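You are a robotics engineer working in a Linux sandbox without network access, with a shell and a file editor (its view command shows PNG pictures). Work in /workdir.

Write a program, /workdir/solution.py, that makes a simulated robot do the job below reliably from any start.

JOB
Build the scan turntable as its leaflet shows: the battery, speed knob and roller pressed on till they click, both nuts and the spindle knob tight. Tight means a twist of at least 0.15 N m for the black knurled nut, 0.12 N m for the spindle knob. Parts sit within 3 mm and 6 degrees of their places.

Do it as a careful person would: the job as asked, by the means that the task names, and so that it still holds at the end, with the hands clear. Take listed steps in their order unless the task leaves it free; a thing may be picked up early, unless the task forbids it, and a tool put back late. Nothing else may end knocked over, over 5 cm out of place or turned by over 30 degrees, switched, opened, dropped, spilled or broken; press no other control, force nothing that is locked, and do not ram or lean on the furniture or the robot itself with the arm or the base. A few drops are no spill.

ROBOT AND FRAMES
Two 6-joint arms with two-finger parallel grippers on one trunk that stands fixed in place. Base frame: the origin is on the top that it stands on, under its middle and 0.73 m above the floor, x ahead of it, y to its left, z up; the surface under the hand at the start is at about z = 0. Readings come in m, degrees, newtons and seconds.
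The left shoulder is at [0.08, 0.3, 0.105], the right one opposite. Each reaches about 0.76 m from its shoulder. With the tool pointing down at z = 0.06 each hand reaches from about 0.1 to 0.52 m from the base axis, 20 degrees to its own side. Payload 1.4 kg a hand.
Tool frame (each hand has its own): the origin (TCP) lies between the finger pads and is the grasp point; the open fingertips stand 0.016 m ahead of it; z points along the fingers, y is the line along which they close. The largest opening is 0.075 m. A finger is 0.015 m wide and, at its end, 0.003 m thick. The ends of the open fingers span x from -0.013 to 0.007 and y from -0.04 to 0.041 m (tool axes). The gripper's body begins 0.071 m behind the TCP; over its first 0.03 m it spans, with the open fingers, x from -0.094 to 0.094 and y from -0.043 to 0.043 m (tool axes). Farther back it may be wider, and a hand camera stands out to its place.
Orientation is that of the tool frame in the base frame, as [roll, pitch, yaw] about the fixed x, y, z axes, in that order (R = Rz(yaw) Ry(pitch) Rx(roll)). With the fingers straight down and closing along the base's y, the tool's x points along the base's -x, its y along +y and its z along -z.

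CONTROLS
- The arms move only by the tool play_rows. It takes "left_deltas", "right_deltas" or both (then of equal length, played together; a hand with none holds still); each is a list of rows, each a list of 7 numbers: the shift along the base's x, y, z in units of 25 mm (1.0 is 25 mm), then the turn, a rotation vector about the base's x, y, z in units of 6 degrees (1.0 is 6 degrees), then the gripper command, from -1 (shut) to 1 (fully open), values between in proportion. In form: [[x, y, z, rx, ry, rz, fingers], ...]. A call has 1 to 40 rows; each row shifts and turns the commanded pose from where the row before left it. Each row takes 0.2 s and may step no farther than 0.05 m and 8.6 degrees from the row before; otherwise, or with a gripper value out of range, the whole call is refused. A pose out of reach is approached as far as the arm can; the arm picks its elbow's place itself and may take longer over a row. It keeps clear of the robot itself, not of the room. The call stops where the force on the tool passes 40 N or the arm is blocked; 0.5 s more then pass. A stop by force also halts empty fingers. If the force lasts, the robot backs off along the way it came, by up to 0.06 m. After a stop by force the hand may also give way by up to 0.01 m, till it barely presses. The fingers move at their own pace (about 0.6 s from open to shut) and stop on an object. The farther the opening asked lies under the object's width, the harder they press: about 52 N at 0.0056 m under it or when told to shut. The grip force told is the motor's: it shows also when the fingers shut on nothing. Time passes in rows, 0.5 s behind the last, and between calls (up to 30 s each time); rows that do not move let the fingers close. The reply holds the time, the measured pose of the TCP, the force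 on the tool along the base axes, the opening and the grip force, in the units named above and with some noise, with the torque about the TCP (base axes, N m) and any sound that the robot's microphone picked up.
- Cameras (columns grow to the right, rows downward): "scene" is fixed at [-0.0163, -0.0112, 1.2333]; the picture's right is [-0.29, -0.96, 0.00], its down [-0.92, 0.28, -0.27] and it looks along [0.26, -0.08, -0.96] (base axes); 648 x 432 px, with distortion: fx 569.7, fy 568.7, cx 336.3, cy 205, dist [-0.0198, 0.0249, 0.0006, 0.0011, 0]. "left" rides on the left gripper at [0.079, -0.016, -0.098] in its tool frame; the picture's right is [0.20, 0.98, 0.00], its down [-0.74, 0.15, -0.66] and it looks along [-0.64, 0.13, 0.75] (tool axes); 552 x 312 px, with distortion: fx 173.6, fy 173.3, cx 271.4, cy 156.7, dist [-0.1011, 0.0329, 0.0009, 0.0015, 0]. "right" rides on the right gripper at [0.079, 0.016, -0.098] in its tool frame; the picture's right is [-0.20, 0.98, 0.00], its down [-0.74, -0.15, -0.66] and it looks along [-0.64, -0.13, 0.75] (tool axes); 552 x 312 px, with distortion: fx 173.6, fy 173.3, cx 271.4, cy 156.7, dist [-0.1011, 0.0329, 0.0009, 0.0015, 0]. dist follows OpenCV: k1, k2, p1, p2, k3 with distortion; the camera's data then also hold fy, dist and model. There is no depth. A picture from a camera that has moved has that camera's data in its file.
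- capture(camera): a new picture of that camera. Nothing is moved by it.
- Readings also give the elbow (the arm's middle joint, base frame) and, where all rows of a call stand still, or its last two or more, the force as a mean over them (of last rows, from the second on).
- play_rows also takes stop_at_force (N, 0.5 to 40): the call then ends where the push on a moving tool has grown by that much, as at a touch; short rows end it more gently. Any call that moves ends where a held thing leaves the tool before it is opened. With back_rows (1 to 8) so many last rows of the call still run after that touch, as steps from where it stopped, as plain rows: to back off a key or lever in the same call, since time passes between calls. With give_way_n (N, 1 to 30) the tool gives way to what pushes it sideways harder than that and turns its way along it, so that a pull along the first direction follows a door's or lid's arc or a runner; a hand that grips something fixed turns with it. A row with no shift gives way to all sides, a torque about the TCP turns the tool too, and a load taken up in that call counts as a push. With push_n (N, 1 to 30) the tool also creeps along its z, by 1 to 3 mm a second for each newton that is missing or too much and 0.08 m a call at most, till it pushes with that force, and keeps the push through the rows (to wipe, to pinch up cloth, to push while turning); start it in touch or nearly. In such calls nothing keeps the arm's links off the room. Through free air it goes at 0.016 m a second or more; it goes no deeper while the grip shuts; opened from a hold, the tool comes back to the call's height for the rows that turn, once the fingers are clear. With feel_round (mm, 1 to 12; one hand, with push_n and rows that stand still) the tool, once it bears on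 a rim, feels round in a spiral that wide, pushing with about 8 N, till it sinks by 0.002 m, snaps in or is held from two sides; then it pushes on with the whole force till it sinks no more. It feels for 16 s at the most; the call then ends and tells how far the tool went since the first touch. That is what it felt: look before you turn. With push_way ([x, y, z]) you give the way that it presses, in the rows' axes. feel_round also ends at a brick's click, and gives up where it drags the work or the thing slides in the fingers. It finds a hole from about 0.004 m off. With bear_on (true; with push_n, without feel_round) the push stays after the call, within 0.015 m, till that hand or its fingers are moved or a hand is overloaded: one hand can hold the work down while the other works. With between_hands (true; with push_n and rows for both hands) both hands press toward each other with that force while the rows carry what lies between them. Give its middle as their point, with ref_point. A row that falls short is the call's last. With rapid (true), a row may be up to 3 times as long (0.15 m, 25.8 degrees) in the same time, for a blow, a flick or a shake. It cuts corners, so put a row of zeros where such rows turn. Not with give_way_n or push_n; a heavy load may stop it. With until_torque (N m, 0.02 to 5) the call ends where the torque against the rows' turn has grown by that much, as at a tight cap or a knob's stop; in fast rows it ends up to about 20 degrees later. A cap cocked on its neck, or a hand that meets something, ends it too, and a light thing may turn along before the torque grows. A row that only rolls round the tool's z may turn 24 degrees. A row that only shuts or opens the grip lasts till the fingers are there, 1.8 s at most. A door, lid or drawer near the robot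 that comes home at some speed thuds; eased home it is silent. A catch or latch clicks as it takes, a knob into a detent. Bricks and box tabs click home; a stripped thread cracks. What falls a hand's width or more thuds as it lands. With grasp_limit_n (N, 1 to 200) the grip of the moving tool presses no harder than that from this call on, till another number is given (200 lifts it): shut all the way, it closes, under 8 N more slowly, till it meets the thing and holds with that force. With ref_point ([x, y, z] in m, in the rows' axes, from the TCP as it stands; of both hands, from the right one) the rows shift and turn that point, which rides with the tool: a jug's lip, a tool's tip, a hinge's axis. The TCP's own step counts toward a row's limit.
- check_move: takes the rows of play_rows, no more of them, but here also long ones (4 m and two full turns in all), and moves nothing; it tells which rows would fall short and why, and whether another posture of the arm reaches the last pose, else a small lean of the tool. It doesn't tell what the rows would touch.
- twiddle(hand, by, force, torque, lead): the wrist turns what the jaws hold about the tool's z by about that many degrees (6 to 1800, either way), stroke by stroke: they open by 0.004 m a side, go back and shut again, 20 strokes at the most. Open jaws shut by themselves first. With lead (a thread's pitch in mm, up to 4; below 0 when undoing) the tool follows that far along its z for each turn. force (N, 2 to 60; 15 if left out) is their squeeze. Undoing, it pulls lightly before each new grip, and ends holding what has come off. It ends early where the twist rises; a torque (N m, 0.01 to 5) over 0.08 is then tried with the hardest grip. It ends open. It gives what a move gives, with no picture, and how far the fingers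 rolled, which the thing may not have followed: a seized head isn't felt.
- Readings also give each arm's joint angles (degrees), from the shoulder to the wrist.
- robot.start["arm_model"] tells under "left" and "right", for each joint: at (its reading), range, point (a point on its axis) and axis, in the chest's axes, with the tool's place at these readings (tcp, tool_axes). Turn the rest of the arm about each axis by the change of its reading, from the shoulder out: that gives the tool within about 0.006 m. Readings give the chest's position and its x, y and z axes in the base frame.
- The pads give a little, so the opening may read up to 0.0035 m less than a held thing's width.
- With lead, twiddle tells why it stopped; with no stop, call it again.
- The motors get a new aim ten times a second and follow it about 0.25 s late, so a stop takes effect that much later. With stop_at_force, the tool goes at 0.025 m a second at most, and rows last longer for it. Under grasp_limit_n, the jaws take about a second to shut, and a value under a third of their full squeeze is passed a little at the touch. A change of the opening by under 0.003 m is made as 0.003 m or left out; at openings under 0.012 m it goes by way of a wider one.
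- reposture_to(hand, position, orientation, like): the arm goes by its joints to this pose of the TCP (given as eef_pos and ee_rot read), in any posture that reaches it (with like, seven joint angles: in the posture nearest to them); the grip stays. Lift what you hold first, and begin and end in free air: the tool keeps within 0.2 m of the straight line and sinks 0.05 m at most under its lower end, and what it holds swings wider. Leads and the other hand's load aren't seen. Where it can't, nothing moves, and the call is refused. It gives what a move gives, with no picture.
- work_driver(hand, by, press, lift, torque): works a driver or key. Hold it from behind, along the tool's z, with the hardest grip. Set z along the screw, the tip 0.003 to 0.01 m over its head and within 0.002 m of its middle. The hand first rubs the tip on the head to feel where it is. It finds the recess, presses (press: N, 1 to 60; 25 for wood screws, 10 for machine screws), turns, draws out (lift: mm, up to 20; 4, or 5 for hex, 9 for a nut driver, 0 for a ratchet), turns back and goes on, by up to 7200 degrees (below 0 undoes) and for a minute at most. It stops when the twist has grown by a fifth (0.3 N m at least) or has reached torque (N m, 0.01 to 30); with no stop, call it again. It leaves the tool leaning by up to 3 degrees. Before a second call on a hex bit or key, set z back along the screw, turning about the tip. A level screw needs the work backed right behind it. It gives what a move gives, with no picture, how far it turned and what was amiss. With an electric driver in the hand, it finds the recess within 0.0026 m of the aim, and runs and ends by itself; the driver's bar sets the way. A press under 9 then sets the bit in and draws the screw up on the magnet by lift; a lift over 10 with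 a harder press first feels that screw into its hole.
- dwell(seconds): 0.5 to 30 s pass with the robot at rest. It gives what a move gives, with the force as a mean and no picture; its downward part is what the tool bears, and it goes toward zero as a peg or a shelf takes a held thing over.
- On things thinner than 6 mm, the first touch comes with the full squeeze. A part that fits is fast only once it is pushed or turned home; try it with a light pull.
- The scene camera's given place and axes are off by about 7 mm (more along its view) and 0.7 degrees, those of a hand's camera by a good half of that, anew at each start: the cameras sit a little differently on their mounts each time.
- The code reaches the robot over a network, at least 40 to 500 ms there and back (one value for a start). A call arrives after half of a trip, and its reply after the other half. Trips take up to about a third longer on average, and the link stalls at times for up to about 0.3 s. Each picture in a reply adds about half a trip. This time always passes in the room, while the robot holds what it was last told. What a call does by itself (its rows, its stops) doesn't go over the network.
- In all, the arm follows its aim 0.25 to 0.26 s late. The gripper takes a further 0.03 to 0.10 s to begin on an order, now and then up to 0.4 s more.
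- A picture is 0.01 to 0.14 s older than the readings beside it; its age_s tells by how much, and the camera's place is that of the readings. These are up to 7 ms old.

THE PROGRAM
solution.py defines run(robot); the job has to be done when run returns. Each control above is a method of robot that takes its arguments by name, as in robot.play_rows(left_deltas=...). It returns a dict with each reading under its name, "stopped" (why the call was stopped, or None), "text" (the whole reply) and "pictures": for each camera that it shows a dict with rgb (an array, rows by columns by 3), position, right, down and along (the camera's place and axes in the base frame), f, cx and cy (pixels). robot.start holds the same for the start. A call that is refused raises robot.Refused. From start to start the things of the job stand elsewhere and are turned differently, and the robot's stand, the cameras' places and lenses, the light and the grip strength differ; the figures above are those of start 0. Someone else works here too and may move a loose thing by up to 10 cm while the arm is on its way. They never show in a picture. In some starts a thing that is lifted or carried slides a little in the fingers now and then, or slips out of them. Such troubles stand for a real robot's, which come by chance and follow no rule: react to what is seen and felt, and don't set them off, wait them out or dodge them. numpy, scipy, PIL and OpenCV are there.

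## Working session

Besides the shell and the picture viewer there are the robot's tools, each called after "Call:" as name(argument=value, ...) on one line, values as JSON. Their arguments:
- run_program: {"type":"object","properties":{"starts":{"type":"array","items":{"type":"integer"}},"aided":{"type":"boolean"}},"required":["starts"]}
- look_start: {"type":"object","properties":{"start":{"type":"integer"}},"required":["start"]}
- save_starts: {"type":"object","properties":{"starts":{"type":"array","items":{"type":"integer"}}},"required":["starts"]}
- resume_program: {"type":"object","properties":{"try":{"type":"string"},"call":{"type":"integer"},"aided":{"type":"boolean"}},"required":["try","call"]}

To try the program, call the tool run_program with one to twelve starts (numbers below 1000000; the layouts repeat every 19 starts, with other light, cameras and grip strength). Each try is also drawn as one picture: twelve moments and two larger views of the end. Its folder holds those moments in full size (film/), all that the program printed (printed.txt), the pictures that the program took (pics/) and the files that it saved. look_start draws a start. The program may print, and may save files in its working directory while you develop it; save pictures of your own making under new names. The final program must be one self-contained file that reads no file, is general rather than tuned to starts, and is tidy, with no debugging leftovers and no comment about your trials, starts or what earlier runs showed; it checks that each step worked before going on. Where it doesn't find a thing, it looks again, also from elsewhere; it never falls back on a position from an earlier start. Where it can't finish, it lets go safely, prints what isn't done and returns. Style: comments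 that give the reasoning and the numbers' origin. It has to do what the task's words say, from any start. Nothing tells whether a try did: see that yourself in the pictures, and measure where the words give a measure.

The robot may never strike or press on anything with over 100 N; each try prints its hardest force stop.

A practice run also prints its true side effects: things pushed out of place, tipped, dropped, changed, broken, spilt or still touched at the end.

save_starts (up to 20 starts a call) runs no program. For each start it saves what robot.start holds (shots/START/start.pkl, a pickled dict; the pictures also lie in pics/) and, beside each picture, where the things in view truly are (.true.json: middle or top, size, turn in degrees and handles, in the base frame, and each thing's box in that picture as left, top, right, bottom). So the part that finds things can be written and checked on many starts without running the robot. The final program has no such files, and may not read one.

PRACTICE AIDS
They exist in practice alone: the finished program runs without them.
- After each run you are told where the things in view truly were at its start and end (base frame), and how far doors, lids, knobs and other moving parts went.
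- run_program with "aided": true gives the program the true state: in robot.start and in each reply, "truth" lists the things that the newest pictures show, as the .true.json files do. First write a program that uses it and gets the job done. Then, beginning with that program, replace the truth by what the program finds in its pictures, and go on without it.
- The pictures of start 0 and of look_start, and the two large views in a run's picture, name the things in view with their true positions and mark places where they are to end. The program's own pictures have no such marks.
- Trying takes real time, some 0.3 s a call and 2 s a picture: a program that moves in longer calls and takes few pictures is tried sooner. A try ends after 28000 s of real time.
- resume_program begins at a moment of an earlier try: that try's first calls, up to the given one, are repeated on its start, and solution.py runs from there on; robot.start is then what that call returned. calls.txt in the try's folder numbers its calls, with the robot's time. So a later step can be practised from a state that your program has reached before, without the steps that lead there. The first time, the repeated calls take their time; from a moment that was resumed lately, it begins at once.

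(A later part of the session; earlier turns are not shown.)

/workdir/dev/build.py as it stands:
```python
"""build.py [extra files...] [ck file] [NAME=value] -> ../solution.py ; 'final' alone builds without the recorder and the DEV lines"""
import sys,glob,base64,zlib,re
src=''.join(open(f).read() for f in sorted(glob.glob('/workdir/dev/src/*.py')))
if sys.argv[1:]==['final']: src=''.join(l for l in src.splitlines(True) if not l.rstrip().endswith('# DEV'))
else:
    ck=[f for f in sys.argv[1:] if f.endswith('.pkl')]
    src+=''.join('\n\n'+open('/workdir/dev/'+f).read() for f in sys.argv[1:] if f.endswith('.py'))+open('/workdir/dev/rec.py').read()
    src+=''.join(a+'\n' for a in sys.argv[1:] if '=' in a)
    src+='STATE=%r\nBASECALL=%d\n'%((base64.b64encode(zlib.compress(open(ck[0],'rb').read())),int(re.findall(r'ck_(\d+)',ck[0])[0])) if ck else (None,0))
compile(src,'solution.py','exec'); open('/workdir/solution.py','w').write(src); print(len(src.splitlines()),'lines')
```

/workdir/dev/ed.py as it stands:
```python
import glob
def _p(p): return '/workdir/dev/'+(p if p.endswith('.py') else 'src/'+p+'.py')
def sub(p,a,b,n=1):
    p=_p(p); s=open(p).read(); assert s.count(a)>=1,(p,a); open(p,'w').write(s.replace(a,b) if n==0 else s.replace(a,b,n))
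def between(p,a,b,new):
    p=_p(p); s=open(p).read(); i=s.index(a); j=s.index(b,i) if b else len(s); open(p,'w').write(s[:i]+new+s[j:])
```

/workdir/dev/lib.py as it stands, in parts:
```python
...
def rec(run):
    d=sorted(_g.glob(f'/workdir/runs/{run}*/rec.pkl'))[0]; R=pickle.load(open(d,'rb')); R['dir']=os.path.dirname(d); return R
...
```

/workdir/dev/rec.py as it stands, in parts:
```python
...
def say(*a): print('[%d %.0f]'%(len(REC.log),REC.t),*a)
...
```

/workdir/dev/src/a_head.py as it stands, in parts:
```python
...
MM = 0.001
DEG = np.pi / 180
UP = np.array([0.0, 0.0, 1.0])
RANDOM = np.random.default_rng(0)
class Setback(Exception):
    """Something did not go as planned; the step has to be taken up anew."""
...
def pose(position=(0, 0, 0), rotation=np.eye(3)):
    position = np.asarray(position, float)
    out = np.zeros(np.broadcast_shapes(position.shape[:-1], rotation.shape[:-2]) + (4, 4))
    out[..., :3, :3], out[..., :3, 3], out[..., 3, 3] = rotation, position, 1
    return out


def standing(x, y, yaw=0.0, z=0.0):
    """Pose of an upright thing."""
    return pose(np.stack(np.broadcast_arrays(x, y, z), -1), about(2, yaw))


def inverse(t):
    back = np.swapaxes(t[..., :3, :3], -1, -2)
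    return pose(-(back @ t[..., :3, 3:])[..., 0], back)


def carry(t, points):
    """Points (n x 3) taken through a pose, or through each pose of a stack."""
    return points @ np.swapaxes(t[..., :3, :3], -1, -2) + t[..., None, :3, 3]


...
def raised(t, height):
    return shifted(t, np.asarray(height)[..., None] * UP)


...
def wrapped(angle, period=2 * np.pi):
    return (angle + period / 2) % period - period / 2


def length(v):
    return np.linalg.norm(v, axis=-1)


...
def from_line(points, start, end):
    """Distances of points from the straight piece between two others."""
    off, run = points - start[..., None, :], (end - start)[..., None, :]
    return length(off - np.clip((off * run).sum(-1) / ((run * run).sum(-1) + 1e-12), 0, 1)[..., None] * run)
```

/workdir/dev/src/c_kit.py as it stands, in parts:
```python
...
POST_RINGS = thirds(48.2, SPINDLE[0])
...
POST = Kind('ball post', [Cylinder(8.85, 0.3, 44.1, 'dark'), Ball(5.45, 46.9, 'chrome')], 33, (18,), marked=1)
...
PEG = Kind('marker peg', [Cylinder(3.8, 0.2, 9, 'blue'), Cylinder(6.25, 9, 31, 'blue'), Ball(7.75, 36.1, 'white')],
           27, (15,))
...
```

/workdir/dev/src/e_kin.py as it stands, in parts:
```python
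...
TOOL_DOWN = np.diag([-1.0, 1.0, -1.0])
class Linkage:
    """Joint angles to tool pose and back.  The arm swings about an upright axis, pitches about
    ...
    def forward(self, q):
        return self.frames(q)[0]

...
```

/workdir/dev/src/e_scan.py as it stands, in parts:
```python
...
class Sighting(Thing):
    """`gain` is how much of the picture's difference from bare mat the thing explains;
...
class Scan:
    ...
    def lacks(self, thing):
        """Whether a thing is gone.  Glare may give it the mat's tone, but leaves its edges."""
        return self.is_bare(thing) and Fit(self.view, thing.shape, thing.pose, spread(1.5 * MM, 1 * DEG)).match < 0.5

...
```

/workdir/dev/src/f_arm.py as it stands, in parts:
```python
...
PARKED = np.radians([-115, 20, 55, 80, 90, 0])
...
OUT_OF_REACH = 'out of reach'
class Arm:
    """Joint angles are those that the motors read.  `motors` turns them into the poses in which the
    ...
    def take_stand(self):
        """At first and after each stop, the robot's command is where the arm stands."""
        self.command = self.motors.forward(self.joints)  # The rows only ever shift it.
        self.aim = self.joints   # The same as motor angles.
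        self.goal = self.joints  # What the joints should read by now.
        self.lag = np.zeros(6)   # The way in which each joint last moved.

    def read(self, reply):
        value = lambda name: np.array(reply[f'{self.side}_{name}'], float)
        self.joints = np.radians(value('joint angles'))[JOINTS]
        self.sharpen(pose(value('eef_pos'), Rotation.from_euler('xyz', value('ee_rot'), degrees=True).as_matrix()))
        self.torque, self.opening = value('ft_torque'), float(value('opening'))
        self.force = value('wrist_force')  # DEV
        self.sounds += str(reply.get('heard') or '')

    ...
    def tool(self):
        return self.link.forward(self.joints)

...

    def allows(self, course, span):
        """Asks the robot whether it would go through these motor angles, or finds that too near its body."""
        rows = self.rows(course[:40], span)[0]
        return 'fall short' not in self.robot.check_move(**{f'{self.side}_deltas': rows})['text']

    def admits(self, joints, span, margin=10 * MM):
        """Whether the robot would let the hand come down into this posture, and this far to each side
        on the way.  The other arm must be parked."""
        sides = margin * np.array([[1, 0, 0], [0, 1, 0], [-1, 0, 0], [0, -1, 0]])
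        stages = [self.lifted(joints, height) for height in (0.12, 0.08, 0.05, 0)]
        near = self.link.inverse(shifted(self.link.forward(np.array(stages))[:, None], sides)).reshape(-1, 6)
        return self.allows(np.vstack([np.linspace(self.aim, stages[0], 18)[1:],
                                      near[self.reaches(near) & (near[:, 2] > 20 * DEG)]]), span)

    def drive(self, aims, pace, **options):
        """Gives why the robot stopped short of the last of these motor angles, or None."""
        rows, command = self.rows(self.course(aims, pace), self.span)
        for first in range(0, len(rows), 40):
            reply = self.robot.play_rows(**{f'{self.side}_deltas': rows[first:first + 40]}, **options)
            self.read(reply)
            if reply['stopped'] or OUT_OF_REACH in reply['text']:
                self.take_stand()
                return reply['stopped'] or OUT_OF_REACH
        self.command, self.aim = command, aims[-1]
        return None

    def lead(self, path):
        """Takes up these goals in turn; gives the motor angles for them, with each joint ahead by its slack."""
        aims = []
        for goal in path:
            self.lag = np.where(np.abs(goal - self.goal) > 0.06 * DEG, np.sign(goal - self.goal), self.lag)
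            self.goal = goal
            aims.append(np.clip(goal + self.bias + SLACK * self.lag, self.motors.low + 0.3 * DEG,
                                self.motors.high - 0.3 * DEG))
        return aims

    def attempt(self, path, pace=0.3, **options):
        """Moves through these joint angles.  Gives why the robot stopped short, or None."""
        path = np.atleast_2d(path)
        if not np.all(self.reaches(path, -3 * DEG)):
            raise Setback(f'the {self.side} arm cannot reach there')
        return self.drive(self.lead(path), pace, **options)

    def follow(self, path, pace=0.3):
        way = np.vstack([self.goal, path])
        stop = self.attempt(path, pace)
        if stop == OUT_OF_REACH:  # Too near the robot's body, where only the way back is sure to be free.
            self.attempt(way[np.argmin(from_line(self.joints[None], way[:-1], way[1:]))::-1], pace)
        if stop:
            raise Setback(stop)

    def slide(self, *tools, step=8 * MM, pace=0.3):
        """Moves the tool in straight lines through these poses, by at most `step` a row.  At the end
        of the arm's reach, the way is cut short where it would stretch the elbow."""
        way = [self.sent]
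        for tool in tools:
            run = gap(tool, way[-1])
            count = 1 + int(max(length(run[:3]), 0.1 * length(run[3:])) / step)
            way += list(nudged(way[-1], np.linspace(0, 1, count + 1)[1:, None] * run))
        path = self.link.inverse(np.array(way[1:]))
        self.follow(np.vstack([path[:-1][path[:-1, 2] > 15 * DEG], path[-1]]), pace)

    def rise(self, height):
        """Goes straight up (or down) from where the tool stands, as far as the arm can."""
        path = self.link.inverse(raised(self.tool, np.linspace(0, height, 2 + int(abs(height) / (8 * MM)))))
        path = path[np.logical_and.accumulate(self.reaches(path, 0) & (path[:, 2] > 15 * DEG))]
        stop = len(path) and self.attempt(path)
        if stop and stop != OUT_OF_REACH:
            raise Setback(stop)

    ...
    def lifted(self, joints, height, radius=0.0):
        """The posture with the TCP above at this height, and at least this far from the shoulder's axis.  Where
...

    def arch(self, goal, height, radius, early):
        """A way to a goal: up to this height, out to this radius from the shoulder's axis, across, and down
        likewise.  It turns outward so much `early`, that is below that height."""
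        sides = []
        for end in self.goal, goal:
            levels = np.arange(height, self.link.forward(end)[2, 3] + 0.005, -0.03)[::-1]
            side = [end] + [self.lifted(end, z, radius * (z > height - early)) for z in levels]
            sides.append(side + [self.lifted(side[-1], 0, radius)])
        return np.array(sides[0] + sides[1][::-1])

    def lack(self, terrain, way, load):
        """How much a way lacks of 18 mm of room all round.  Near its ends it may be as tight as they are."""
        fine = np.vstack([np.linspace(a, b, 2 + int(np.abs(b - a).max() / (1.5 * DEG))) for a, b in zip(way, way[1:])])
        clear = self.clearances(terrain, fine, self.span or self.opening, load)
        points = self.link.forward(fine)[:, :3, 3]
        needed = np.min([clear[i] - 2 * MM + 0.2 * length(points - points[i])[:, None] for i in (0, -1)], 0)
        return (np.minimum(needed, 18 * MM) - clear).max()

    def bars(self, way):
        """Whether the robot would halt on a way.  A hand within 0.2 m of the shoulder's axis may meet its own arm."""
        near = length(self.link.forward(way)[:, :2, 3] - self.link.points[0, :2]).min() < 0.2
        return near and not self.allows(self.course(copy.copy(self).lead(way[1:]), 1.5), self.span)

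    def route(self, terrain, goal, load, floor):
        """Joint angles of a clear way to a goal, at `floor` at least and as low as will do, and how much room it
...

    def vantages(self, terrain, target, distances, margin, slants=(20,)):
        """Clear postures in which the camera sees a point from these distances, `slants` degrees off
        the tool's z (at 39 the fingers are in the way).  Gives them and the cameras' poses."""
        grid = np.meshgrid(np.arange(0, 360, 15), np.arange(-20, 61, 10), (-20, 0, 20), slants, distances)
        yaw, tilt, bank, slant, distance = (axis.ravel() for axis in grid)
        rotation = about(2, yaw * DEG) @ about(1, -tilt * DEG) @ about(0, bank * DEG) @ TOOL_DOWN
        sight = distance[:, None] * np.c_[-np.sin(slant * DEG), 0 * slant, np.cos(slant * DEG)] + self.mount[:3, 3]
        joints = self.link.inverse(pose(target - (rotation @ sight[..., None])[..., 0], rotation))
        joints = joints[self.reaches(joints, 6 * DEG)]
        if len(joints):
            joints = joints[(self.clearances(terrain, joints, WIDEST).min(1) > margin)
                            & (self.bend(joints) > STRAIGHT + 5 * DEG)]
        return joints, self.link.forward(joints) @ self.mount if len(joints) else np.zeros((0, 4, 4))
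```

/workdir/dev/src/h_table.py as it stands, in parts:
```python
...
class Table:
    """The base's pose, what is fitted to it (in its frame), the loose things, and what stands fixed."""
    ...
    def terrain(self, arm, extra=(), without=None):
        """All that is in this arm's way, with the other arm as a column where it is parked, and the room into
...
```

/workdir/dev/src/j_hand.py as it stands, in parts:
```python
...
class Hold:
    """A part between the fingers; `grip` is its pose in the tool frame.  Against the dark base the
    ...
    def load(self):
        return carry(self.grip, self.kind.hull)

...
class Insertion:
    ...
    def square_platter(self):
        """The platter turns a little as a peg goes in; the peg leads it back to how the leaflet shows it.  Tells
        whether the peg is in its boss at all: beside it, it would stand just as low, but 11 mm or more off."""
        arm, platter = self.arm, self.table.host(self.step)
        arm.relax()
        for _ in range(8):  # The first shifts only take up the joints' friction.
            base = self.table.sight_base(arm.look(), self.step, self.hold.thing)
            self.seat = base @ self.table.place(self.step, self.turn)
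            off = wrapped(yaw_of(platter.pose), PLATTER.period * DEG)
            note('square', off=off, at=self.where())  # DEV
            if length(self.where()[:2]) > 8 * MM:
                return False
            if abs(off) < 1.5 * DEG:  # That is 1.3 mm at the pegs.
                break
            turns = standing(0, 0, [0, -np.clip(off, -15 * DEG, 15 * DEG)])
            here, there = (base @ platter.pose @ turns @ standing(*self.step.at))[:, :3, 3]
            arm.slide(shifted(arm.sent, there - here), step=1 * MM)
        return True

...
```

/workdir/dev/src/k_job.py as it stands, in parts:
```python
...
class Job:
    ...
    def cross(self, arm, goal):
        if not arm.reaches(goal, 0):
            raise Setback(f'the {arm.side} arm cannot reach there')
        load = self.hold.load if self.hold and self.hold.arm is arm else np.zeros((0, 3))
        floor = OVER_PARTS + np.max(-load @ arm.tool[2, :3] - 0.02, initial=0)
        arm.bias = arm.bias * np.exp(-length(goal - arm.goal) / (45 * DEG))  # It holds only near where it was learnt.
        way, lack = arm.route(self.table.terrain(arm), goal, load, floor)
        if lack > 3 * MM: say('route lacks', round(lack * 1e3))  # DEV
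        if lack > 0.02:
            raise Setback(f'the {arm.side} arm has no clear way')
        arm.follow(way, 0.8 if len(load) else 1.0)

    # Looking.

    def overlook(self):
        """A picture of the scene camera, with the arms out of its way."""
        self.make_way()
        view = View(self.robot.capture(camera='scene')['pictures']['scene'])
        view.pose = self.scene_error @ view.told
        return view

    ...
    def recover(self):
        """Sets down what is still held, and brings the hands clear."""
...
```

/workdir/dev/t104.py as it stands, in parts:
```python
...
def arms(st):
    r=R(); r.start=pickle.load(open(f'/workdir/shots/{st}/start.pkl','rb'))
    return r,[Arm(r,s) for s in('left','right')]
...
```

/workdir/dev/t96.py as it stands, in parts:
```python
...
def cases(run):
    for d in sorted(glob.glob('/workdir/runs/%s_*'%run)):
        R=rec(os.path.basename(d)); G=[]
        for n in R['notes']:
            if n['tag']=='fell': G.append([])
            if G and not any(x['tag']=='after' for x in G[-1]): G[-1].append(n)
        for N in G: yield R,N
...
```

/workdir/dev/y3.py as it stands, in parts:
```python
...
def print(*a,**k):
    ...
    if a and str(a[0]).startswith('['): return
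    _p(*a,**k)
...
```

```bash
cd /workdir/dev; cp src_bak20/f_arm.py /tmp/f_old.py; cat > /tmp/x.py <<'EOF'
from ed import *
old=open('/tmp/f_old.py').read()
cut=lambda a,b: old[old.index(a):old.index(b)]
between('f_arm','    def allows(self','    def drive(self',cut('    def admits(self','    def drive(self'))
between('f_arm','    def lead(self','    def slide(self',cut('    def attempt(self','    def follow(self')+'''    def venture(self, path, pace):
        """The same, but tells whether the robot let the arm through.  It may halt it near its own body,
        where only the way back is sure to be free."""
        way = np.vstack([self.goal, path])
        stop = self.attempt(path, pace)
        if stop == OUT_OF_REACH:
            self.attempt(way[np.argmin(from_line(self.joints[None], way[:-1], way[1:]))::-1], pace)
        elif stop:
            raise Setback(stop)
        return not stop

    def follow(self, path, pace=0.3):
        if not self.venture(path, pace):
            raise Setback(OUT_OF_REACH)

''')
between('f_arm','    def arch(self','    def lack(self','''    def arch(self, goal, height, radius, plumb):
        """A way to a goal: up to this height and out to this radius from the shoulder's axis, across, and down
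        likewise.  It goes straight up no higher than `plumb`."""
        sides = []
        for end in self.goal, goal:
            levels = np.arange(height, self.link.forward(end)[2, 3] + 0.005, -0.03)[::-1]
            side = [end] + [self.lifted(end, z, radius * (z > plumb)) for z in levels]
            sides.append(side + [self.lifted(side[-1], 0, radius)])
        return np.array(sides[0] + sides[1][::-1])

''')
between('f_arm','    def bars(self','    def vantages(self','''    def route(self, terrain, goal, load, floor, plumb):
        """Joint angles of a clear way to a goal, at `floor` at least and as low as will do, and the room it lacks."""
        best, heights = None, np.r_[floor, np.arange(max(floor, 0.03) + 0.02, 0.28, 0.03)]
        # A hand that swings within 14 cm of the shoulder's axis may meet the arm; a retry gets another radius.
        radii = RANDOM.uniform(0.15, 0.19), 0.13 if np.isfinite(plumb) else 0.0
        for height, radius in itertools.product(heights, radii):
            way = self.arch(goal, height, radius, plumb)
            lack = self.lack(terrain, way, load)
            if best is None or lack < best[1] - MM:
                best = way[1:], lack
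            if lack <= 2 * MM:
                break
        return best

''')
between('k_job','        way, lack = arm.route(','    # Looking.','''        # Right beside its shoulder, the robot may not let a hand go straight up far; then it turns outward sooner.
        for plumb in np.inf, 0.1, 0.07, 0.04:
            way, lack = arm.route(self.table.terrain(arm), goal, load, floor, plumb)
            if lack > 3 * MM or plumb < 1: say('route lacks', round(lack * 1e3), plumb)  # DEV
            if lack <= 0.02 and arm.venture(way, 0.8 if len(load) else 1.0):
                return
        raise Setback(f'the {arm.side} arm has no clear way')

''')
EOF
PYTHONPATH=. python /tmp/x.py; python wrap.py; diff src_bak20/f_arm.py src/f_arm.py; sed -n 30,50p src/k_job.py; cat > y10.py <<'EOF'
def run(robot):
    # stuck beside the right shoulder with a post in hand: does the route get out, back in, and out again?
    def mk(side):
        arm=Arm.__new__(Arm); arm.robot,arm.side=robot,side
        arm.link=arm.motors=Linkage(robot.start['arm_model'][side],np.array(robot.start['chest position'])); arm.sounds=''; arm.read(robot.start)
        arm.mount=arm.told_mount=pose([0.079,0.016,-0.098]); arm.take_stand(); arm.bias=np.zeros(6); arm.span=0; return arm
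    j=Job.__new__(Job); j.robot=robot; j.arms=[mk('left'),mk('right')]; j.arms[0].goal=PARKED; arm=j.arms[1]; j.table=Table(j.arms); j.table.base=standing(.407,-.045,-np.pi/2); j.slipped=False
    j.table.loose=[Sighting(PEG,standing(.265,-.075)),Sighting(PEG,standing(.466,-.394))]
    P=arm.tool; j.hold=Hold(arm,Sighting(POST,standing(0.131,-0.352,0,0.056))); j.hold.origin=standing(0.131,-0.352)
    low=arm.link.inverse(raised(P,-0.04)); far=arm.link.inverse(standing(.33,-.15,0,.16)@pose(0*UP,TOOL_DOWN))
    def go(goal):
        try: j.cross(arm,goal); say('ok',arm.tool[:3,3]*1000)
        except Setback as e: say('STOP',e,arm.tool[:3,3]*1000)
    global OVER_PARTS
    go(low)
    for OVER_PARTS in 0.085,0.1,0.12,0.15:
        go(far); go(low)
    OVER_PARTS=0.085
    arm.rise(0.08); say('risen',arm.tool[:3,3]*1000)
    j.hold.returns=3; j.recover(); say('parked',arm.parked)
EOF
python build.py y1.py TRIES=12; python mock.py 4 2>&1 | tail -5;  python build.py y10.py
```

```text
154c154,156
<     def follow(self, path, pace=0.3):
---
>     def venture(self, path, pace):
>         """The same, but tells whether the robot let the arm through.  It may halt it near its own body,
>         where only the way back is sure to be free."""
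157c159
<         if stop == OUT_OF_REACH:  # Too near the robot's body, where only the way back is sure to be free.
---
>         if stop == OUT_OF_REACH:
159c161
<         if stop:
---
>         elif stop:
160a163,167
>         return not stop
> 
>     def follow(self, path, pace=0.3):
>         if not self.venture(path, pace):
>             raise Setback(OUT_OF_REACH)
174,175c181,182
<         """Goes straight up from where the tool stands, as far as the arm can."""
<         path = self.link.inverse(raised(self.tool, np.linspace(0, height, 2 + int(height / (8 * MM)))))
---
>         """Goes straight up (or down) from where the tool stands, as far as the arm can."""
>         path = self.link.inverse(raised(self.tool, np.linspace(0, height, 2 + int(abs(height) / (8 * MM)))))
247,249c254,256
<         own = (np.minimum(from_line(middles, points[..., 1, :], points[..., 2, :]),
<                           from_line(middles, points[..., 1, :], points[..., 0, :] * [1, 1, 0])) - hand[:, 3]
<                - 0.025) / 2
---
>         apart = np.minimum(from_line(middles, points[..., 1, :], points[..., 2, :]),
>                            from_line(middles, points[..., 1, :], points[..., 0, :] * [1, 1, 0]))
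>         own = (apart - hand[:, 3] - 0.025) / 2
271,273c278,297
<     def route(self, terrain, goal, load=np.zeros((0, 3)), floor=0.0, margin=0.018):
<         """Joint angles of a clear way to a goal: up to `floor` at least, out from the shoulder, across and down, as
<         low as will do.  Near its ends a way may be as tight as they are.  Gives the way and how much room it lacks."""
---
>     def arch(self, goal, height, radius, plumb):
>         """A way to a goal: up to this height and out to this radius from the shoulder's axis, across, and down
>         likewise.  It goes straight up no higher than `plumb`."""
>         sides = []
>         for end in self.goal, goal:
>             levels = np.arange(height, self.link.forward(end)[2, 3] + 0.005, -0.03)[::-1]
>             side = [end] + [self.lifted(end, z, radius * (z > plumb)) for z in levels]
>             sides.append(side + [self.lifted(side[-1], 0, radius)])
>         return np.array(sides[0] + sides[1][::-1])
> 
>     def lack(self, terrain, way, load):
>         """How much a way lacks of 18 mm of room all round.  Near its ends it may be as tight as they are."""
>         fine = np.vstack([np.linspace(a, b, 2 + int(np.abs(b - a).max() / (1.5 * DEG))) for a, b in zip(way, way[1:])])
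>         clear = self.clearances(terrain, fine, self.span or self.opening, load)
>         points = self.link.forward(fine)[:, :3, 3]
>         needed = np.min([clear[i] - 2 * MM + 0.2 * length(points - points[i])[:, None] for i in (0, -1)], 0)
>         return (np.minimum(needed, 18 * MM) - clear).max()
> 
>     def route(self, terrain, goal, load, floor, plumb):
>         """Joint angles of a clear way to a goal, at `floor` at least and as low as will do, and the room it lacks."""
276,288c300,303
<         for height, radius in itertools.product(heights, (RANDOM.uniform(0.15, 0.19), 0.0)):
<             sides = []
<             for end in self.goal, goal:
<                 low = self.link.forward(end)[2, 3]
<                 side = [end] + [self.lifted(end, z) for z in np.arange(height, low + 0.005, -0.03)[::-1]]
<                 sides.append(side + [self.lifted(side[-1], 0, radius)])
<             way = np.array(sides[0] + sides[1][::-1])
<             fine = np.vstack([np.linspace(a, b, 2 + int(np.abs(b - a).max() / (1.5 * DEG)))
<                               for a, b in zip(way, way[1:])])
<             clear = self.clearances(terrain, fine, self.span or self.opening, load)
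<             points = self.link.forward(fine)[:, :3, 3]
<             needed = np.min([clear[i] - 2 * MM + 0.2 * length(points - points[i])[:, None] for i in (0, -1)], 0)
<             lack = (np.minimum(needed, margin) - clear).max()
---
>         radii = RANDOM.uniform(0.15, 0.19), 0.13 if np.isfinite(plumb) else 0.0
>         for height, radius in itertools.product(heights, radii):
>             way = self.arch(goal, height, radius, plumb)
>             lack = self.lack(terrain, way, load)
        self.make_way(arm)
        self.cross(arm, goal)

    def cross(self, arm, goal):
        if not arm.reaches(goal, 0):
            raise Setback(f'the {arm.side} arm cannot reach there')
        load = self.hold.load if self.hold and self.hold.arm is arm else np.zeros((0, 3))
        floor = OVER_PARTS + np.max(-load @ arm.tool[2, :3] - 0.02, initial=0)
        arm.bias = arm.bias * np.exp(-length(goal - arm.goal) / (45 * DEG))  # It holds only near where it was learnt.
        # Right beside its shoulder, the robot may not let a hand go straight up far; then it turns outward sooner.
        for plumb in np.inf, 0.1, 0.07, 0.04:
            way, lack = arm.route(self.table.terrain(arm), goal, load, floor, plumb)
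            if lack > 3 * MM or plumb < 1: say('route lacks', round(lack * 1e3), plumb)  # DEV
            if lack <= 0.02 and arm.venture(way, 0.8 if len(load) else 1.0):
                return
        raise Setback(f'the {arm.side} arm has no clear way')

    # Looking.

    def overlook(self):
        """A picture of the scene camera, with the arms out of its way."""
2791 lines
== start 4
54 ller l p2 m90; 81 tery l p3; 106 otor r p2 m90; 130 knob l p2; 155 ller l p2; 180 dler l p2 m90; 204 drum r p2 m90; 230 post r p2 m90; 254 post r p2 m90; [289 0] route lacks 5 inf
278 post r p2 m90; [313 0] route lacks 5 inf
302 idge r p2 m90; 326 nut r p3 s18 T0.55; 453 nut r p3 s20 T0.55; [603 0] route lacks 11 inf
592 tter r p2 m90; 617 knob r p3 s18 T0.55; 744  peg r p2 q0.0 m90; 772  peg r p2 q0.0 m90; 801  peg r p2 q0.0 m90; wall 15 calls 831 sim 0
2781 lines
```

Call:
resume_program(try="051_start422", call=401, aided=true)

```text
start 422: the program ran to its end; ended at 944 s after 31 calls; force stops 0; side effects: none; picture: runs/054_start422/film.png
truly, at the start (base frame, m): turntable base middle [0.407, -0.045, 0.048], turned -90.0 degrees; speed controller middle [0.297, 0.291, 0.016], turned 103.0 degrees; can motor middle [0.305, -0.152, 0.02], turned -147.0 degrees; idler wheel middle [0.535, 0.243, 0.006], turned -38.0 degrees; drum wheel middle [0.377, 0.129, 0.011], turned 12.0 degrees; ball post middle [0.472, -0.354, 0.026], turned 89.0 degrees; ball post middle [0.13, -0.345, 0.026], turned 121.0 degrees; ball post middle [0.139, -0.302, 0.026], turned 163.0 degrees; motor bridge middle [0.15, 0.05, 0.005], turned -70.0 degrees; scan platter middle [0.586, -0.337, 0.011], turned 91.0 degrees; marker peg middle [0.265, -0.075, 0.022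], turned -26.0 degrees; marker peg middle [0.466, -0.394, 0.022], turned 132.0 degrees; marker peg middle [0.252, 0.057, 0.022], turned 55.0 degrees; battery pack middle [0.438, 0.292, 0.01], turned -19.0 degrees; speed knob middle [0.463, 0.136, 0.008], turned 121.0 degrees; drive roller middle [0.227, 0.197, 0.007], turned 142.0 degrees
truly, at the end (base frame, m): turntable base middle [0.407, -0.045, 0.048], turned -90.0 degrees; speed controller middle [0.374, 0.043, 0.03], turned 90.0 degrees; can motor middle [0.407, -0.016, 0.034], turned -102.0 degrees; idler wheel middle [0.407, -0.046, 0.05], turned -37.0 degrees; drum wheel middle [0.407, -0.097, 0.055], turned 10.0 degrees; ball post middle [0.407, -0.145, 0.04], turned 134.0 degrees; ball post middle [0.132, -0.356, 0.026], turned 123.0 degrees; ball post middle [0.449, -0.073, 0.04], turned -17.0 degrees; motor bridge middle [0.15, 0.05, 0.005], turned -70.0 degrees; scan platter middle [0.586, -0.337, 0.011], turned 91.0 degrees; marker peg middle [0.265, -0.075, 0.022], turned -26.0 degrees; marker peg middle [0.466, -0.394, 0.022], turned 132.0 degrees; marker peg middle [0.252, 0.057, 0.022], turned 55.0 degrees; battery pack middle [0.445, 0.043, 0.024], turned -90.0 degrees; speed knob middle [0.374, 0.043, 0.043], turned 121.0 degrees; drive roller middle [0.407, -0.016, 0.05], turned -128.0 degrees
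[2 838] route lacks 2 0.1
[3 842] ok [ 128.3 -346.9   64.2]
[3 842] route lacks 5 inf
[4 846] ok [ 331.  -150.   161.2]
[4 846] route lacks 6 inf
[6 854] route lacks 3 0.1
[7 859] ok [ 122.8 -342.7   62.7]
[7 859] route lacks 5 inf
[9 862] route lacks 5 0.1
[10 866] ok [ 327.2 -152.6  162.1]
[10 866] route lacks 5 inf
[12 875] route lacks 5 0.1
[13 880] ok [ 125.7 -344.6   59.6]
[13 880] route lacks 5 inf
[15 883] route lacks 2 0.1
[16 888] ok [ 327.7 -150.   164.1]
[16 888] route lacks 5 inf
[18 898] route lacks 1 0.1
[19 903] ok [ 126.3 -343.8   57.9]
[19 903] route lacks 5 inf
[21 906] route lacks 2 0.1
[22 913] ok [ 329.2 -151.3  162.6]
[22 913] route lacks 5 inf
[24 924] route lacks 1 0.1
[25 930] ok [ 128.3 -345.4   58.7]
[26 932] risen [ 127.9 -345.6   94. ]
[31 944] parked True
wall 49 calls 31 sim 944
```

```bash
cd /workdir/dev; python build.py final; cat > t128.py <<'EOF'
from lib import *
import glob
for d in sorted(glob.glob('/workdir/runs/04[0-8]*/rec.pkl')):
    R=pickle.load(open(d,'rb'))
    T=[l[2].get('truth') for l in R['log'] if isinstance(l[2],dict) and l[2].get('truth') and l[0]=='capture']
    if not T: continue
    t=T[-1]; g=lambda n:[x for x in t if x['name']==n]
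    if not g('turntable base') or not g('scan platter'): continue
    b=g('turntable base')[0]; p=g('scan platter')[0]
    if p['centre'][2]<.07: continue
    B=standing(*b['centre'][:2],np.radians(b['yaw'])); 
    pegs=[carry(inverse(B),np.array([x['centre']]))[0,:2]*1000 for x in g('marker peg') if x['centre'][2]>.09]
    want=np.array(POST_RINGS)
    sq=[n['off']/DEG for n in R['notes'] if n['tag']=='square']
    print(d[14:26],'platter yaw %.1f'%wrapped(p['yaw']-b['yaw'],120),'at',carry(inverse(B),np.array([p['centre']]))[0,:2]*1000-[52,0],'pegs',np.array([length(want-q).min() for q in pegs]),'seen',np.array(sq))
EOF
python t128.py
```

```text
2690 lines
040_start44/ platter yaw 2.0 at [0.   0.82] pegs [1.6  1.53 2.74] seen [1.35 0.08 2.58 2.64 2.51 1.86 1.39]
040_start46/ platter yaw 1.0 at [0. 0.] pegs [1.13 1.02 1.17] seen [1.47 1.81 1.79 1.42 1.07]
040_start52/ platter yaw 0.0 at [0. 0.] pegs [0.75 0.2  0.28] seen [-1.15 -0.3  -0.12]
040_start57/ platter yaw -1.0 at [-0.01 -0.91] pegs [2.75 1.48 0.67] seen [-1.9  -2.01 -1.13 -0.85 11.64 11.55  2.55 -0.95]
040_start58/ platter yaw 1.0 at [-0.96 -0.22] pegs [1.53 1.88 0.53] seen [-1.09 -1.12  1.35]
040_start59/ platter yaw -1.0 at [-0.  1.] pegs [0.2  1.13 0.75] seen [ 0.44  0.18 -0.94]
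040_start60/ platter yaw 0.0 at [0.   0.82] pegs [0.52 0.43 1.74] seen [-1.7  -1.69 -1.52 -1.38 -0.47 -0.56]
040_start62/ platter yaw 0.0 at [0. 0.] pegs [0.75 1.2  0.28] seen [-1.48 -3.33 -2.9  -1.23 -2.19 -2.29 -2.13 -1.3 ]
040_start63/ platter yaw 1.0 at [ 0.07 -1.18] pegs [2.05 1.78 0.52] seen [0.43 1.88 2.03 0.47 1.2 ]
040_start66/ platter yaw 0.0 at [-0.85  0.43] pegs [1.69 1.39 1.85] seen [-1.04 -0.32 -0.33]
040_start74/ platter yaw 0.0 at [0. 0.] pegs [0.75 1.2  0.28] seen [ 1.29  2.62  2.06 -1.07  4.1   0.5 ]
042_start105 platter yaw 0.0 at [-1. -0.] pegs [0.75 0.28 1.2 ] seen [ 2.08  2.06  1.46  1.78  1.91 -0.55 -0.15]
042_start110 platter yaw 1.0 at [-1.  0.] pegs [0.94 1.56 0.28] seen [-1.74 -1.72 -1.72 -1.63  0.52  0.39  1.92  1.89  0.57]
042_start111 platter yaw 1.0 at [ 0.15 -0.36] pegs [0.99 1.02 1.16] seen [-0.28  2.05  1.45  1.66  1.83  1.29]
042_start113 platter yaw 2.0 at [-0.91  0.56] pegs [1.23 1.77 2.21] seen [0.45 0.37 1.07]
042_start16/ platter yaw 1.0 at [0.08 0.63] pegs [1.99 0.74 2.16] seen [-0.17  2.66  2.17  1.46  1.65  1.68  0.95]
042_start209 platter yaw -1.0 at [0.01 0.09] pegs [1.14 1.64 0.77] seen [-0.47 -0.03 -3.71 -3.34 -1.49]
042_start64/ platter yaw 0.0 at [-1.04 -0.05] pegs [0.87 1.44 1.46] seen [-0.1   0.99  4.53  3.69  1.51 -0.24]
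042_start65/ platter yaw 1.0 at [-1.  0.] pegs [2.04 2.01 1.33] seen [-2.91 -2.8  -1.25 -0.24  0.38]
042_start67/ platter yaw 0.0 at [-0. -0.] pegs [0.75 0.75 0.2 ] seen [1.03 1.6  1.66 1.15 2.39 2.6  0.48]
042_start68/ platter yaw 0.0 at [-1.  0.] pegs [1.2  0.94 1.17] seen [-2.09 -2.2  -1.98 -0.28  0.54 -2.2  -9.17 -8.06 -5.65 -0.22]
042_start69/ platter yaw 2.0 at [1.04 0.15] pegs [1.68 1.51 0.81] seen [0.25 1.42 1.41]
042_start70/ platter yaw 0.0 at [ 0.47 -0.61] pegs [1.05 0.91 0.63] seen [-0.51 -3.06 -3.3  -0.25  3.75  3.42 -0.25]
046_start300 platter yaw 1.0 at [0. 0.] pegs [0.8  2.12 1.17] seen [-0.38  0.96  1.31]
046_start303 platter yaw 2.0 at [ 0.15 -0.36] pegs [1.99 1.16 1.88] seen [-1.15 -1.97 -2.02 -1.89 -0.03  1.21]
046_start306 platter yaw 1.0 at [-0. -0.] pegs [1.02 1.13 1.17] seen [-0.52 -0.89  1.31]
046_start316 platter yaw 1.0 at [0.04 0.18] pegs [1.25 0.81 0.71] seen [-0.18  0.07  0.11]
046_start318 platter yaw 1.0 at [0. 0.] pegs [1.13 1.02 0.75] seen [0.03 1.21 1.18]
046_start328 platter yaw -2.0 at [0.01 0.09] pegs [2.05 2.11 0.86] seen [ 0.79 -0.25 -0.68]
046_start332 platter yaw 1.0 at [-0.85  0.43] pegs [1.01 1.39 0.74] seen [ -6.08  -4.21  11.56  37.02  53.91 -57.37 -44.05 -41.27  41.74  10.28   6.18  -1.14  -2.33  -2.32  -2.12  -1.74  -1.65   0.29]
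046_start339 platter yaw 1.0 at [ 0.15 -0.36] pegs [0.99 1.02 1.16] seen [ 0.11 -2.43 -2.51 -0.97  0.53]
046_start356 platter yaw 1.0 at [1. 0.] pegs [1.13 0.2  0.75] seen [-1.62 -1.53 -1.48 -0.57  1.24]
046_start357 platter yaw 1.0 at [-1.  0.] pegs [0.28 1.56 2.04] seen [-2.99 -2.26 -0.12  1.15  3.76  3.02  0.82]
047_start301 platter yaw 2.0 at [0.08 0.63] pegs [1.99 1.77 1.23] seen [-0.52 -2.51 -2.33 -2.22 -1.25 -1.97 -1.66  0.83]
047_start332 platter yaw 2.0 at [-0.85  0.43] pegs [2.01 2.23 1.29] seen [0.1 1.1 1.1]
047_start351 platter yaw 0.0 at [0.24 0.45] pegs [1.23 0.16 0.86] seen [-0.24 -0.97 -1.86 -1.88 -0.77]
047_start400 platter yaw 1.0 at [0.03 0.72] pegs [1.25 1.33] seen [ 0.19 -0.81  1.26]
047_start401 platter yaw 0.0 at [-0.  1.] pegs [0.75 1.02 0.28] seen [ 0.31  1.61  1.72  1.58  1.15 -0.2 ]
047_start402 platter yaw 1.0 at [-0.96 -0.22] pegs [1.88 1.53 0.65] seen [0.47 0.94 0.87]
047_start403 platter yaw -2.0 at [0. 0.] pegs [1.02 2.12 1.96] seen [ 2.73  2.9   2.22 -0.37 -0.54 -0.48]
047_start404 platter yaw -1.0 at [0. 0.] pegs [0.28 1.02 1.33] seen [0.87 0.26 2.8  2.67 2.43 1.78 1.49]
047_start405 platter yaw 0.0 at [ 0.04 -0.18] pegs [0.65 1.   0.71] seen [ 1.31  1.8   1.72  1.43 -0.28]
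047_start406 platter yaw 1.0 at [-1.04 -0.05] pegs [1.55 1.37 0.54] seen [-2.27 -2.35 -2.39 -2.06 -0.37 -0.56  2.82  1.22]
047_start407 platter yaw 2.0 at [-1.  0.] pegs [2.04 2.33 0.75] seen [-0.29 -0.69  0.65]
047_start408 platter yaw 0.0 at [0.24 0.45] pegs [0.84 0.76 1.23] seen [0.19 0.26 0.49]
048_start409 platter yaw 2.0 at [-1. -0.] pegs [1.13 2.58 2.33] seen [0.01 0.5  1.16]
048_start410 platter yaw 1.0 at [-1.  0.] pegs [1.56 2.04 0.28] seen [-0.34 -1.59 -1.75 -0.59  1.34]
048_start411 platter yaw 0.0 at [0.04 0.18] pegs [1.25 0.82 0.53] seen [-0.43 -0.68  3.09  4.12  4.14  3.05  2.79  2.7   2.41  3.07  3.06  2.89  2.49  2.37  2.26  2.06  1.66 -2.18 -1.78 -1.92 -0.41]
048_start412 platter yaw 0.0 at [-0.52  0.17] pegs [0.23 0.28 0.63] seen [ 0.16  1.36  4.02  2.1  -0.94]
048_start413 platter yaw 1.0 at [0. 1.] pegs [1.33 2.33 1.17] seen [-0.27 -0.14  1.53  1.44]
048_start414 platter yaw 1.0 at [0. 0.] pegs [0.2  0.28 0.75] seen [1.13 1.65 0.66 0.54]
048_start415 platter yaw 1.0 at [ 0.15 -0.36] pegs [0.99 1.02 1.16] seen [-0.15 -0.26  1.04]
048_start416 platter yaw 0.0 at [-1.  0.] pegs [1.17 1.2  0.75] seen [-3.58 -3.58 -1.17  0.58  6.31  2.86  0.41]
048_start417 platter yaw -1.0 at [ 0.15 -0.36] pegs [0.59 1.01 1.29] seen [ 0.22  0.55 -0.74]
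048_start418 platter yaw 0.0 at [0.01 0.09] pegs [0.79 1.4  1.21] seen [ 0.5   0.51 -1.94 -1.95 -1.51 -0.89]
048_start419 platter yaw 0.0 at [ 0.09 -0.27] pegs [0.23 1.09 0.35] seen [0.15 0.74 3.18 2.26 1.27]
048_start420 platter yaw 1.0 at [-1. -0.] pegs [1.33 1.56 0.94] seen [0.11 0.64 1.63 1.2 ]
```

```bash
cd /workdir/dev; cat > /tmp/x.py <<'EOF'
from ed import *
sub('j_hand','''        for _ in range(8):  # The first shifts only take up the joints' friction.
''','''        for enough in np.arange(0.7, 1.85, 0.1) * DEG:  # The joints stick and slip; a degree is 0.8 mm at the pegs.
''')
sub('j_hand','''            if abs(off) < 1.5 * DEG:  # That is 1.3 mm at the pegs.
''','''            if abs(off) < enough:
''')
EOF
PYTHONPATH=. python /tmp/x.py; python wrap.py; ls ../runs/051_start423/film ../runs/051_start423/pics | tail -30
cat > ends.py <<'EOF'
"""ends.py RUN : the last hand picture of each try of a run, side by side"""
import sys,glob,cv2,numpy as np,os
ims=[]
for d in sorted(glob.glob('/workdir/runs/%s_*'%sys.argv[1])):
    f=sorted((f for f in glob.glob(d+'/pics/*.png') if 'scene' not in f),key=lambda f:int(os.path.basename(f).split('_')[0]))[-1]
    im=cv2.imread(f)[::-1,::-1][:,116:436]; im=(255*(im/255.)**.7).astype(np.uint8); im=cv2.resize(im,None,fx=1.3,fy=1.3,interpolation=cv2.INTER_CUBIC)
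    cv2.putText(im,d[-3:],(5,20),0,.7,(0,255,255),2); ims.append(im)
ims+=[0*ims[0]]*(-len(ims)%4)
cv2.imwrite('/tmp/ends.png',np.vstack([np.hstack(ims[i:i+4]) for i in range(0,len(ims),4)]))
EOF
python ends.py 051
```

```text
888_right.json
888_right.png
891_right.json
891_right.png
895_right.json
895_right.png
899_right.json
899_right.png
902_right.json
902_right.png
904_scene.json
904_scene.png
907_right.json
907_right.png
910_right.json
910_right.png
913_right.json
913_right.png
915_right.json
915_right.png
918_right.json
918_right.png
922_right.json
922_right.png
925_right.json
925_right.png
929_right.json
929_right.png
933_right.json
933_right.png
```

View /tmp/ends.png

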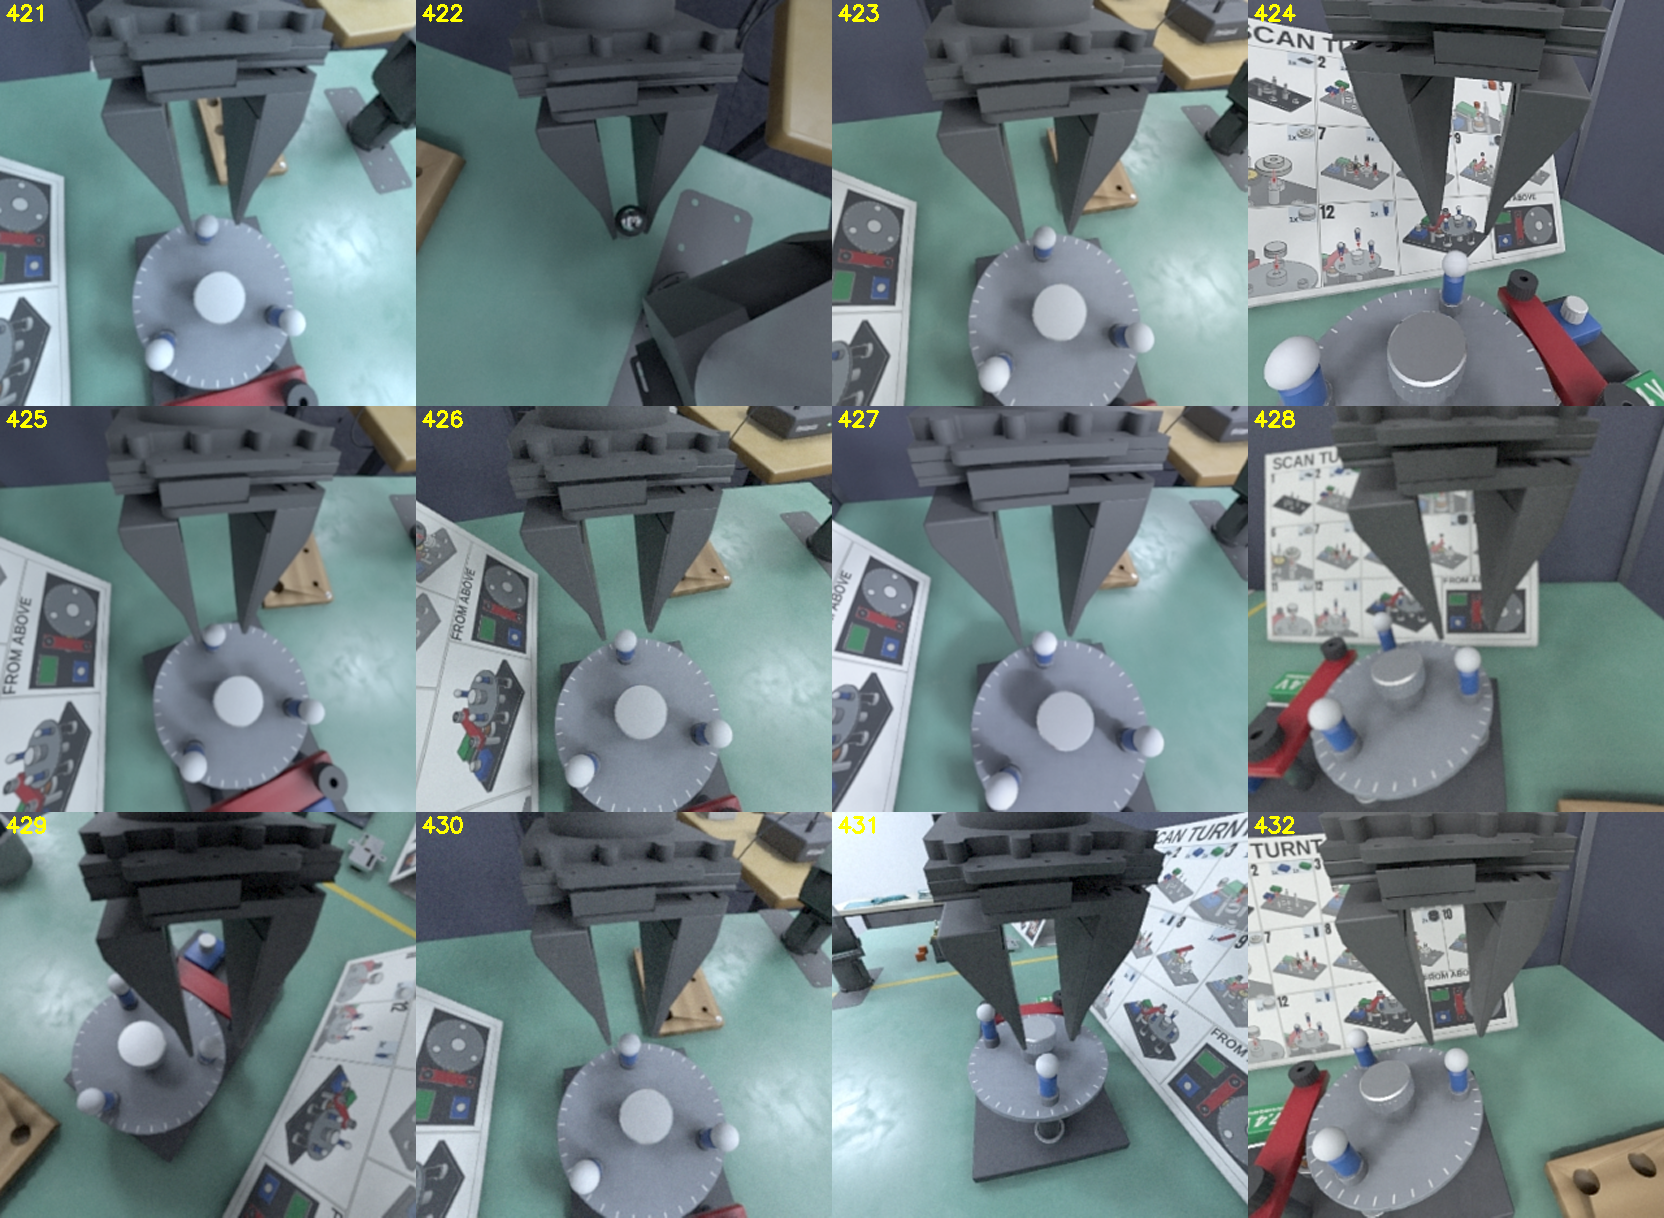

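```bash
cd /workdir/dev; python build.py y1.py TRIES=12; python mock.py 0 14 2>&1 | tail -8; python build.py final; python lint.py
```

```text
2791 lines
== start 0
54 ller r p2 m90; 81 tery r p3; 108 otor r p2 m90; 132 knob r p2; 157 ller r p2; 182 dler r p2 m90; [218 0] route lacks 4 inf
207 drum r p2 m90; 234 post r p2 m90; 258 post r p2 m90; 282 post r p2 m90; 306 idge r p2 m90; 331 nut r p3 s18 T0.55; 458 nut r p3 s18 T0.55; 585 tter r p2 m90; 610 knob r p3 s18 T0.55; 737  peg r p2 q0.0 m90; 765  peg r p2 q0.0 m90; 793  peg r p2 q0.0 m90; wall 15 calls 824 sim 0
== start 14
54 ller l p2 m90; 81 tery l p3; 106 otor r p2 m90; 130 knob l p2; 155 ller r p2; [191 0] route lacks 4 inf
180 dler l p2 m90; 204 drum r p2 m90; 230 post r p2 m90; 254 post r p2 m90; 278 post r p2 m90; 302 idge l p2 m90; 326 nut r p3 s18 T0.55; 453 nut rr p3 s20 T0.55; 614 tter r p2 m90; 639 knob r p3 s18 T0.55; [766 0] route lacks 5 inf
766  peg r p2 q-0.0 m90; 794  peg r p2 q-0.0 m90; 822  peg r p2 q-0.0 m90; wall 17 calls 852 sim 0
2690 lines
once: []
attrs never read: []
unused in edges {'eye'}
undefined: set()
lines 2690 >120: 0 >130: 0 max 120
```

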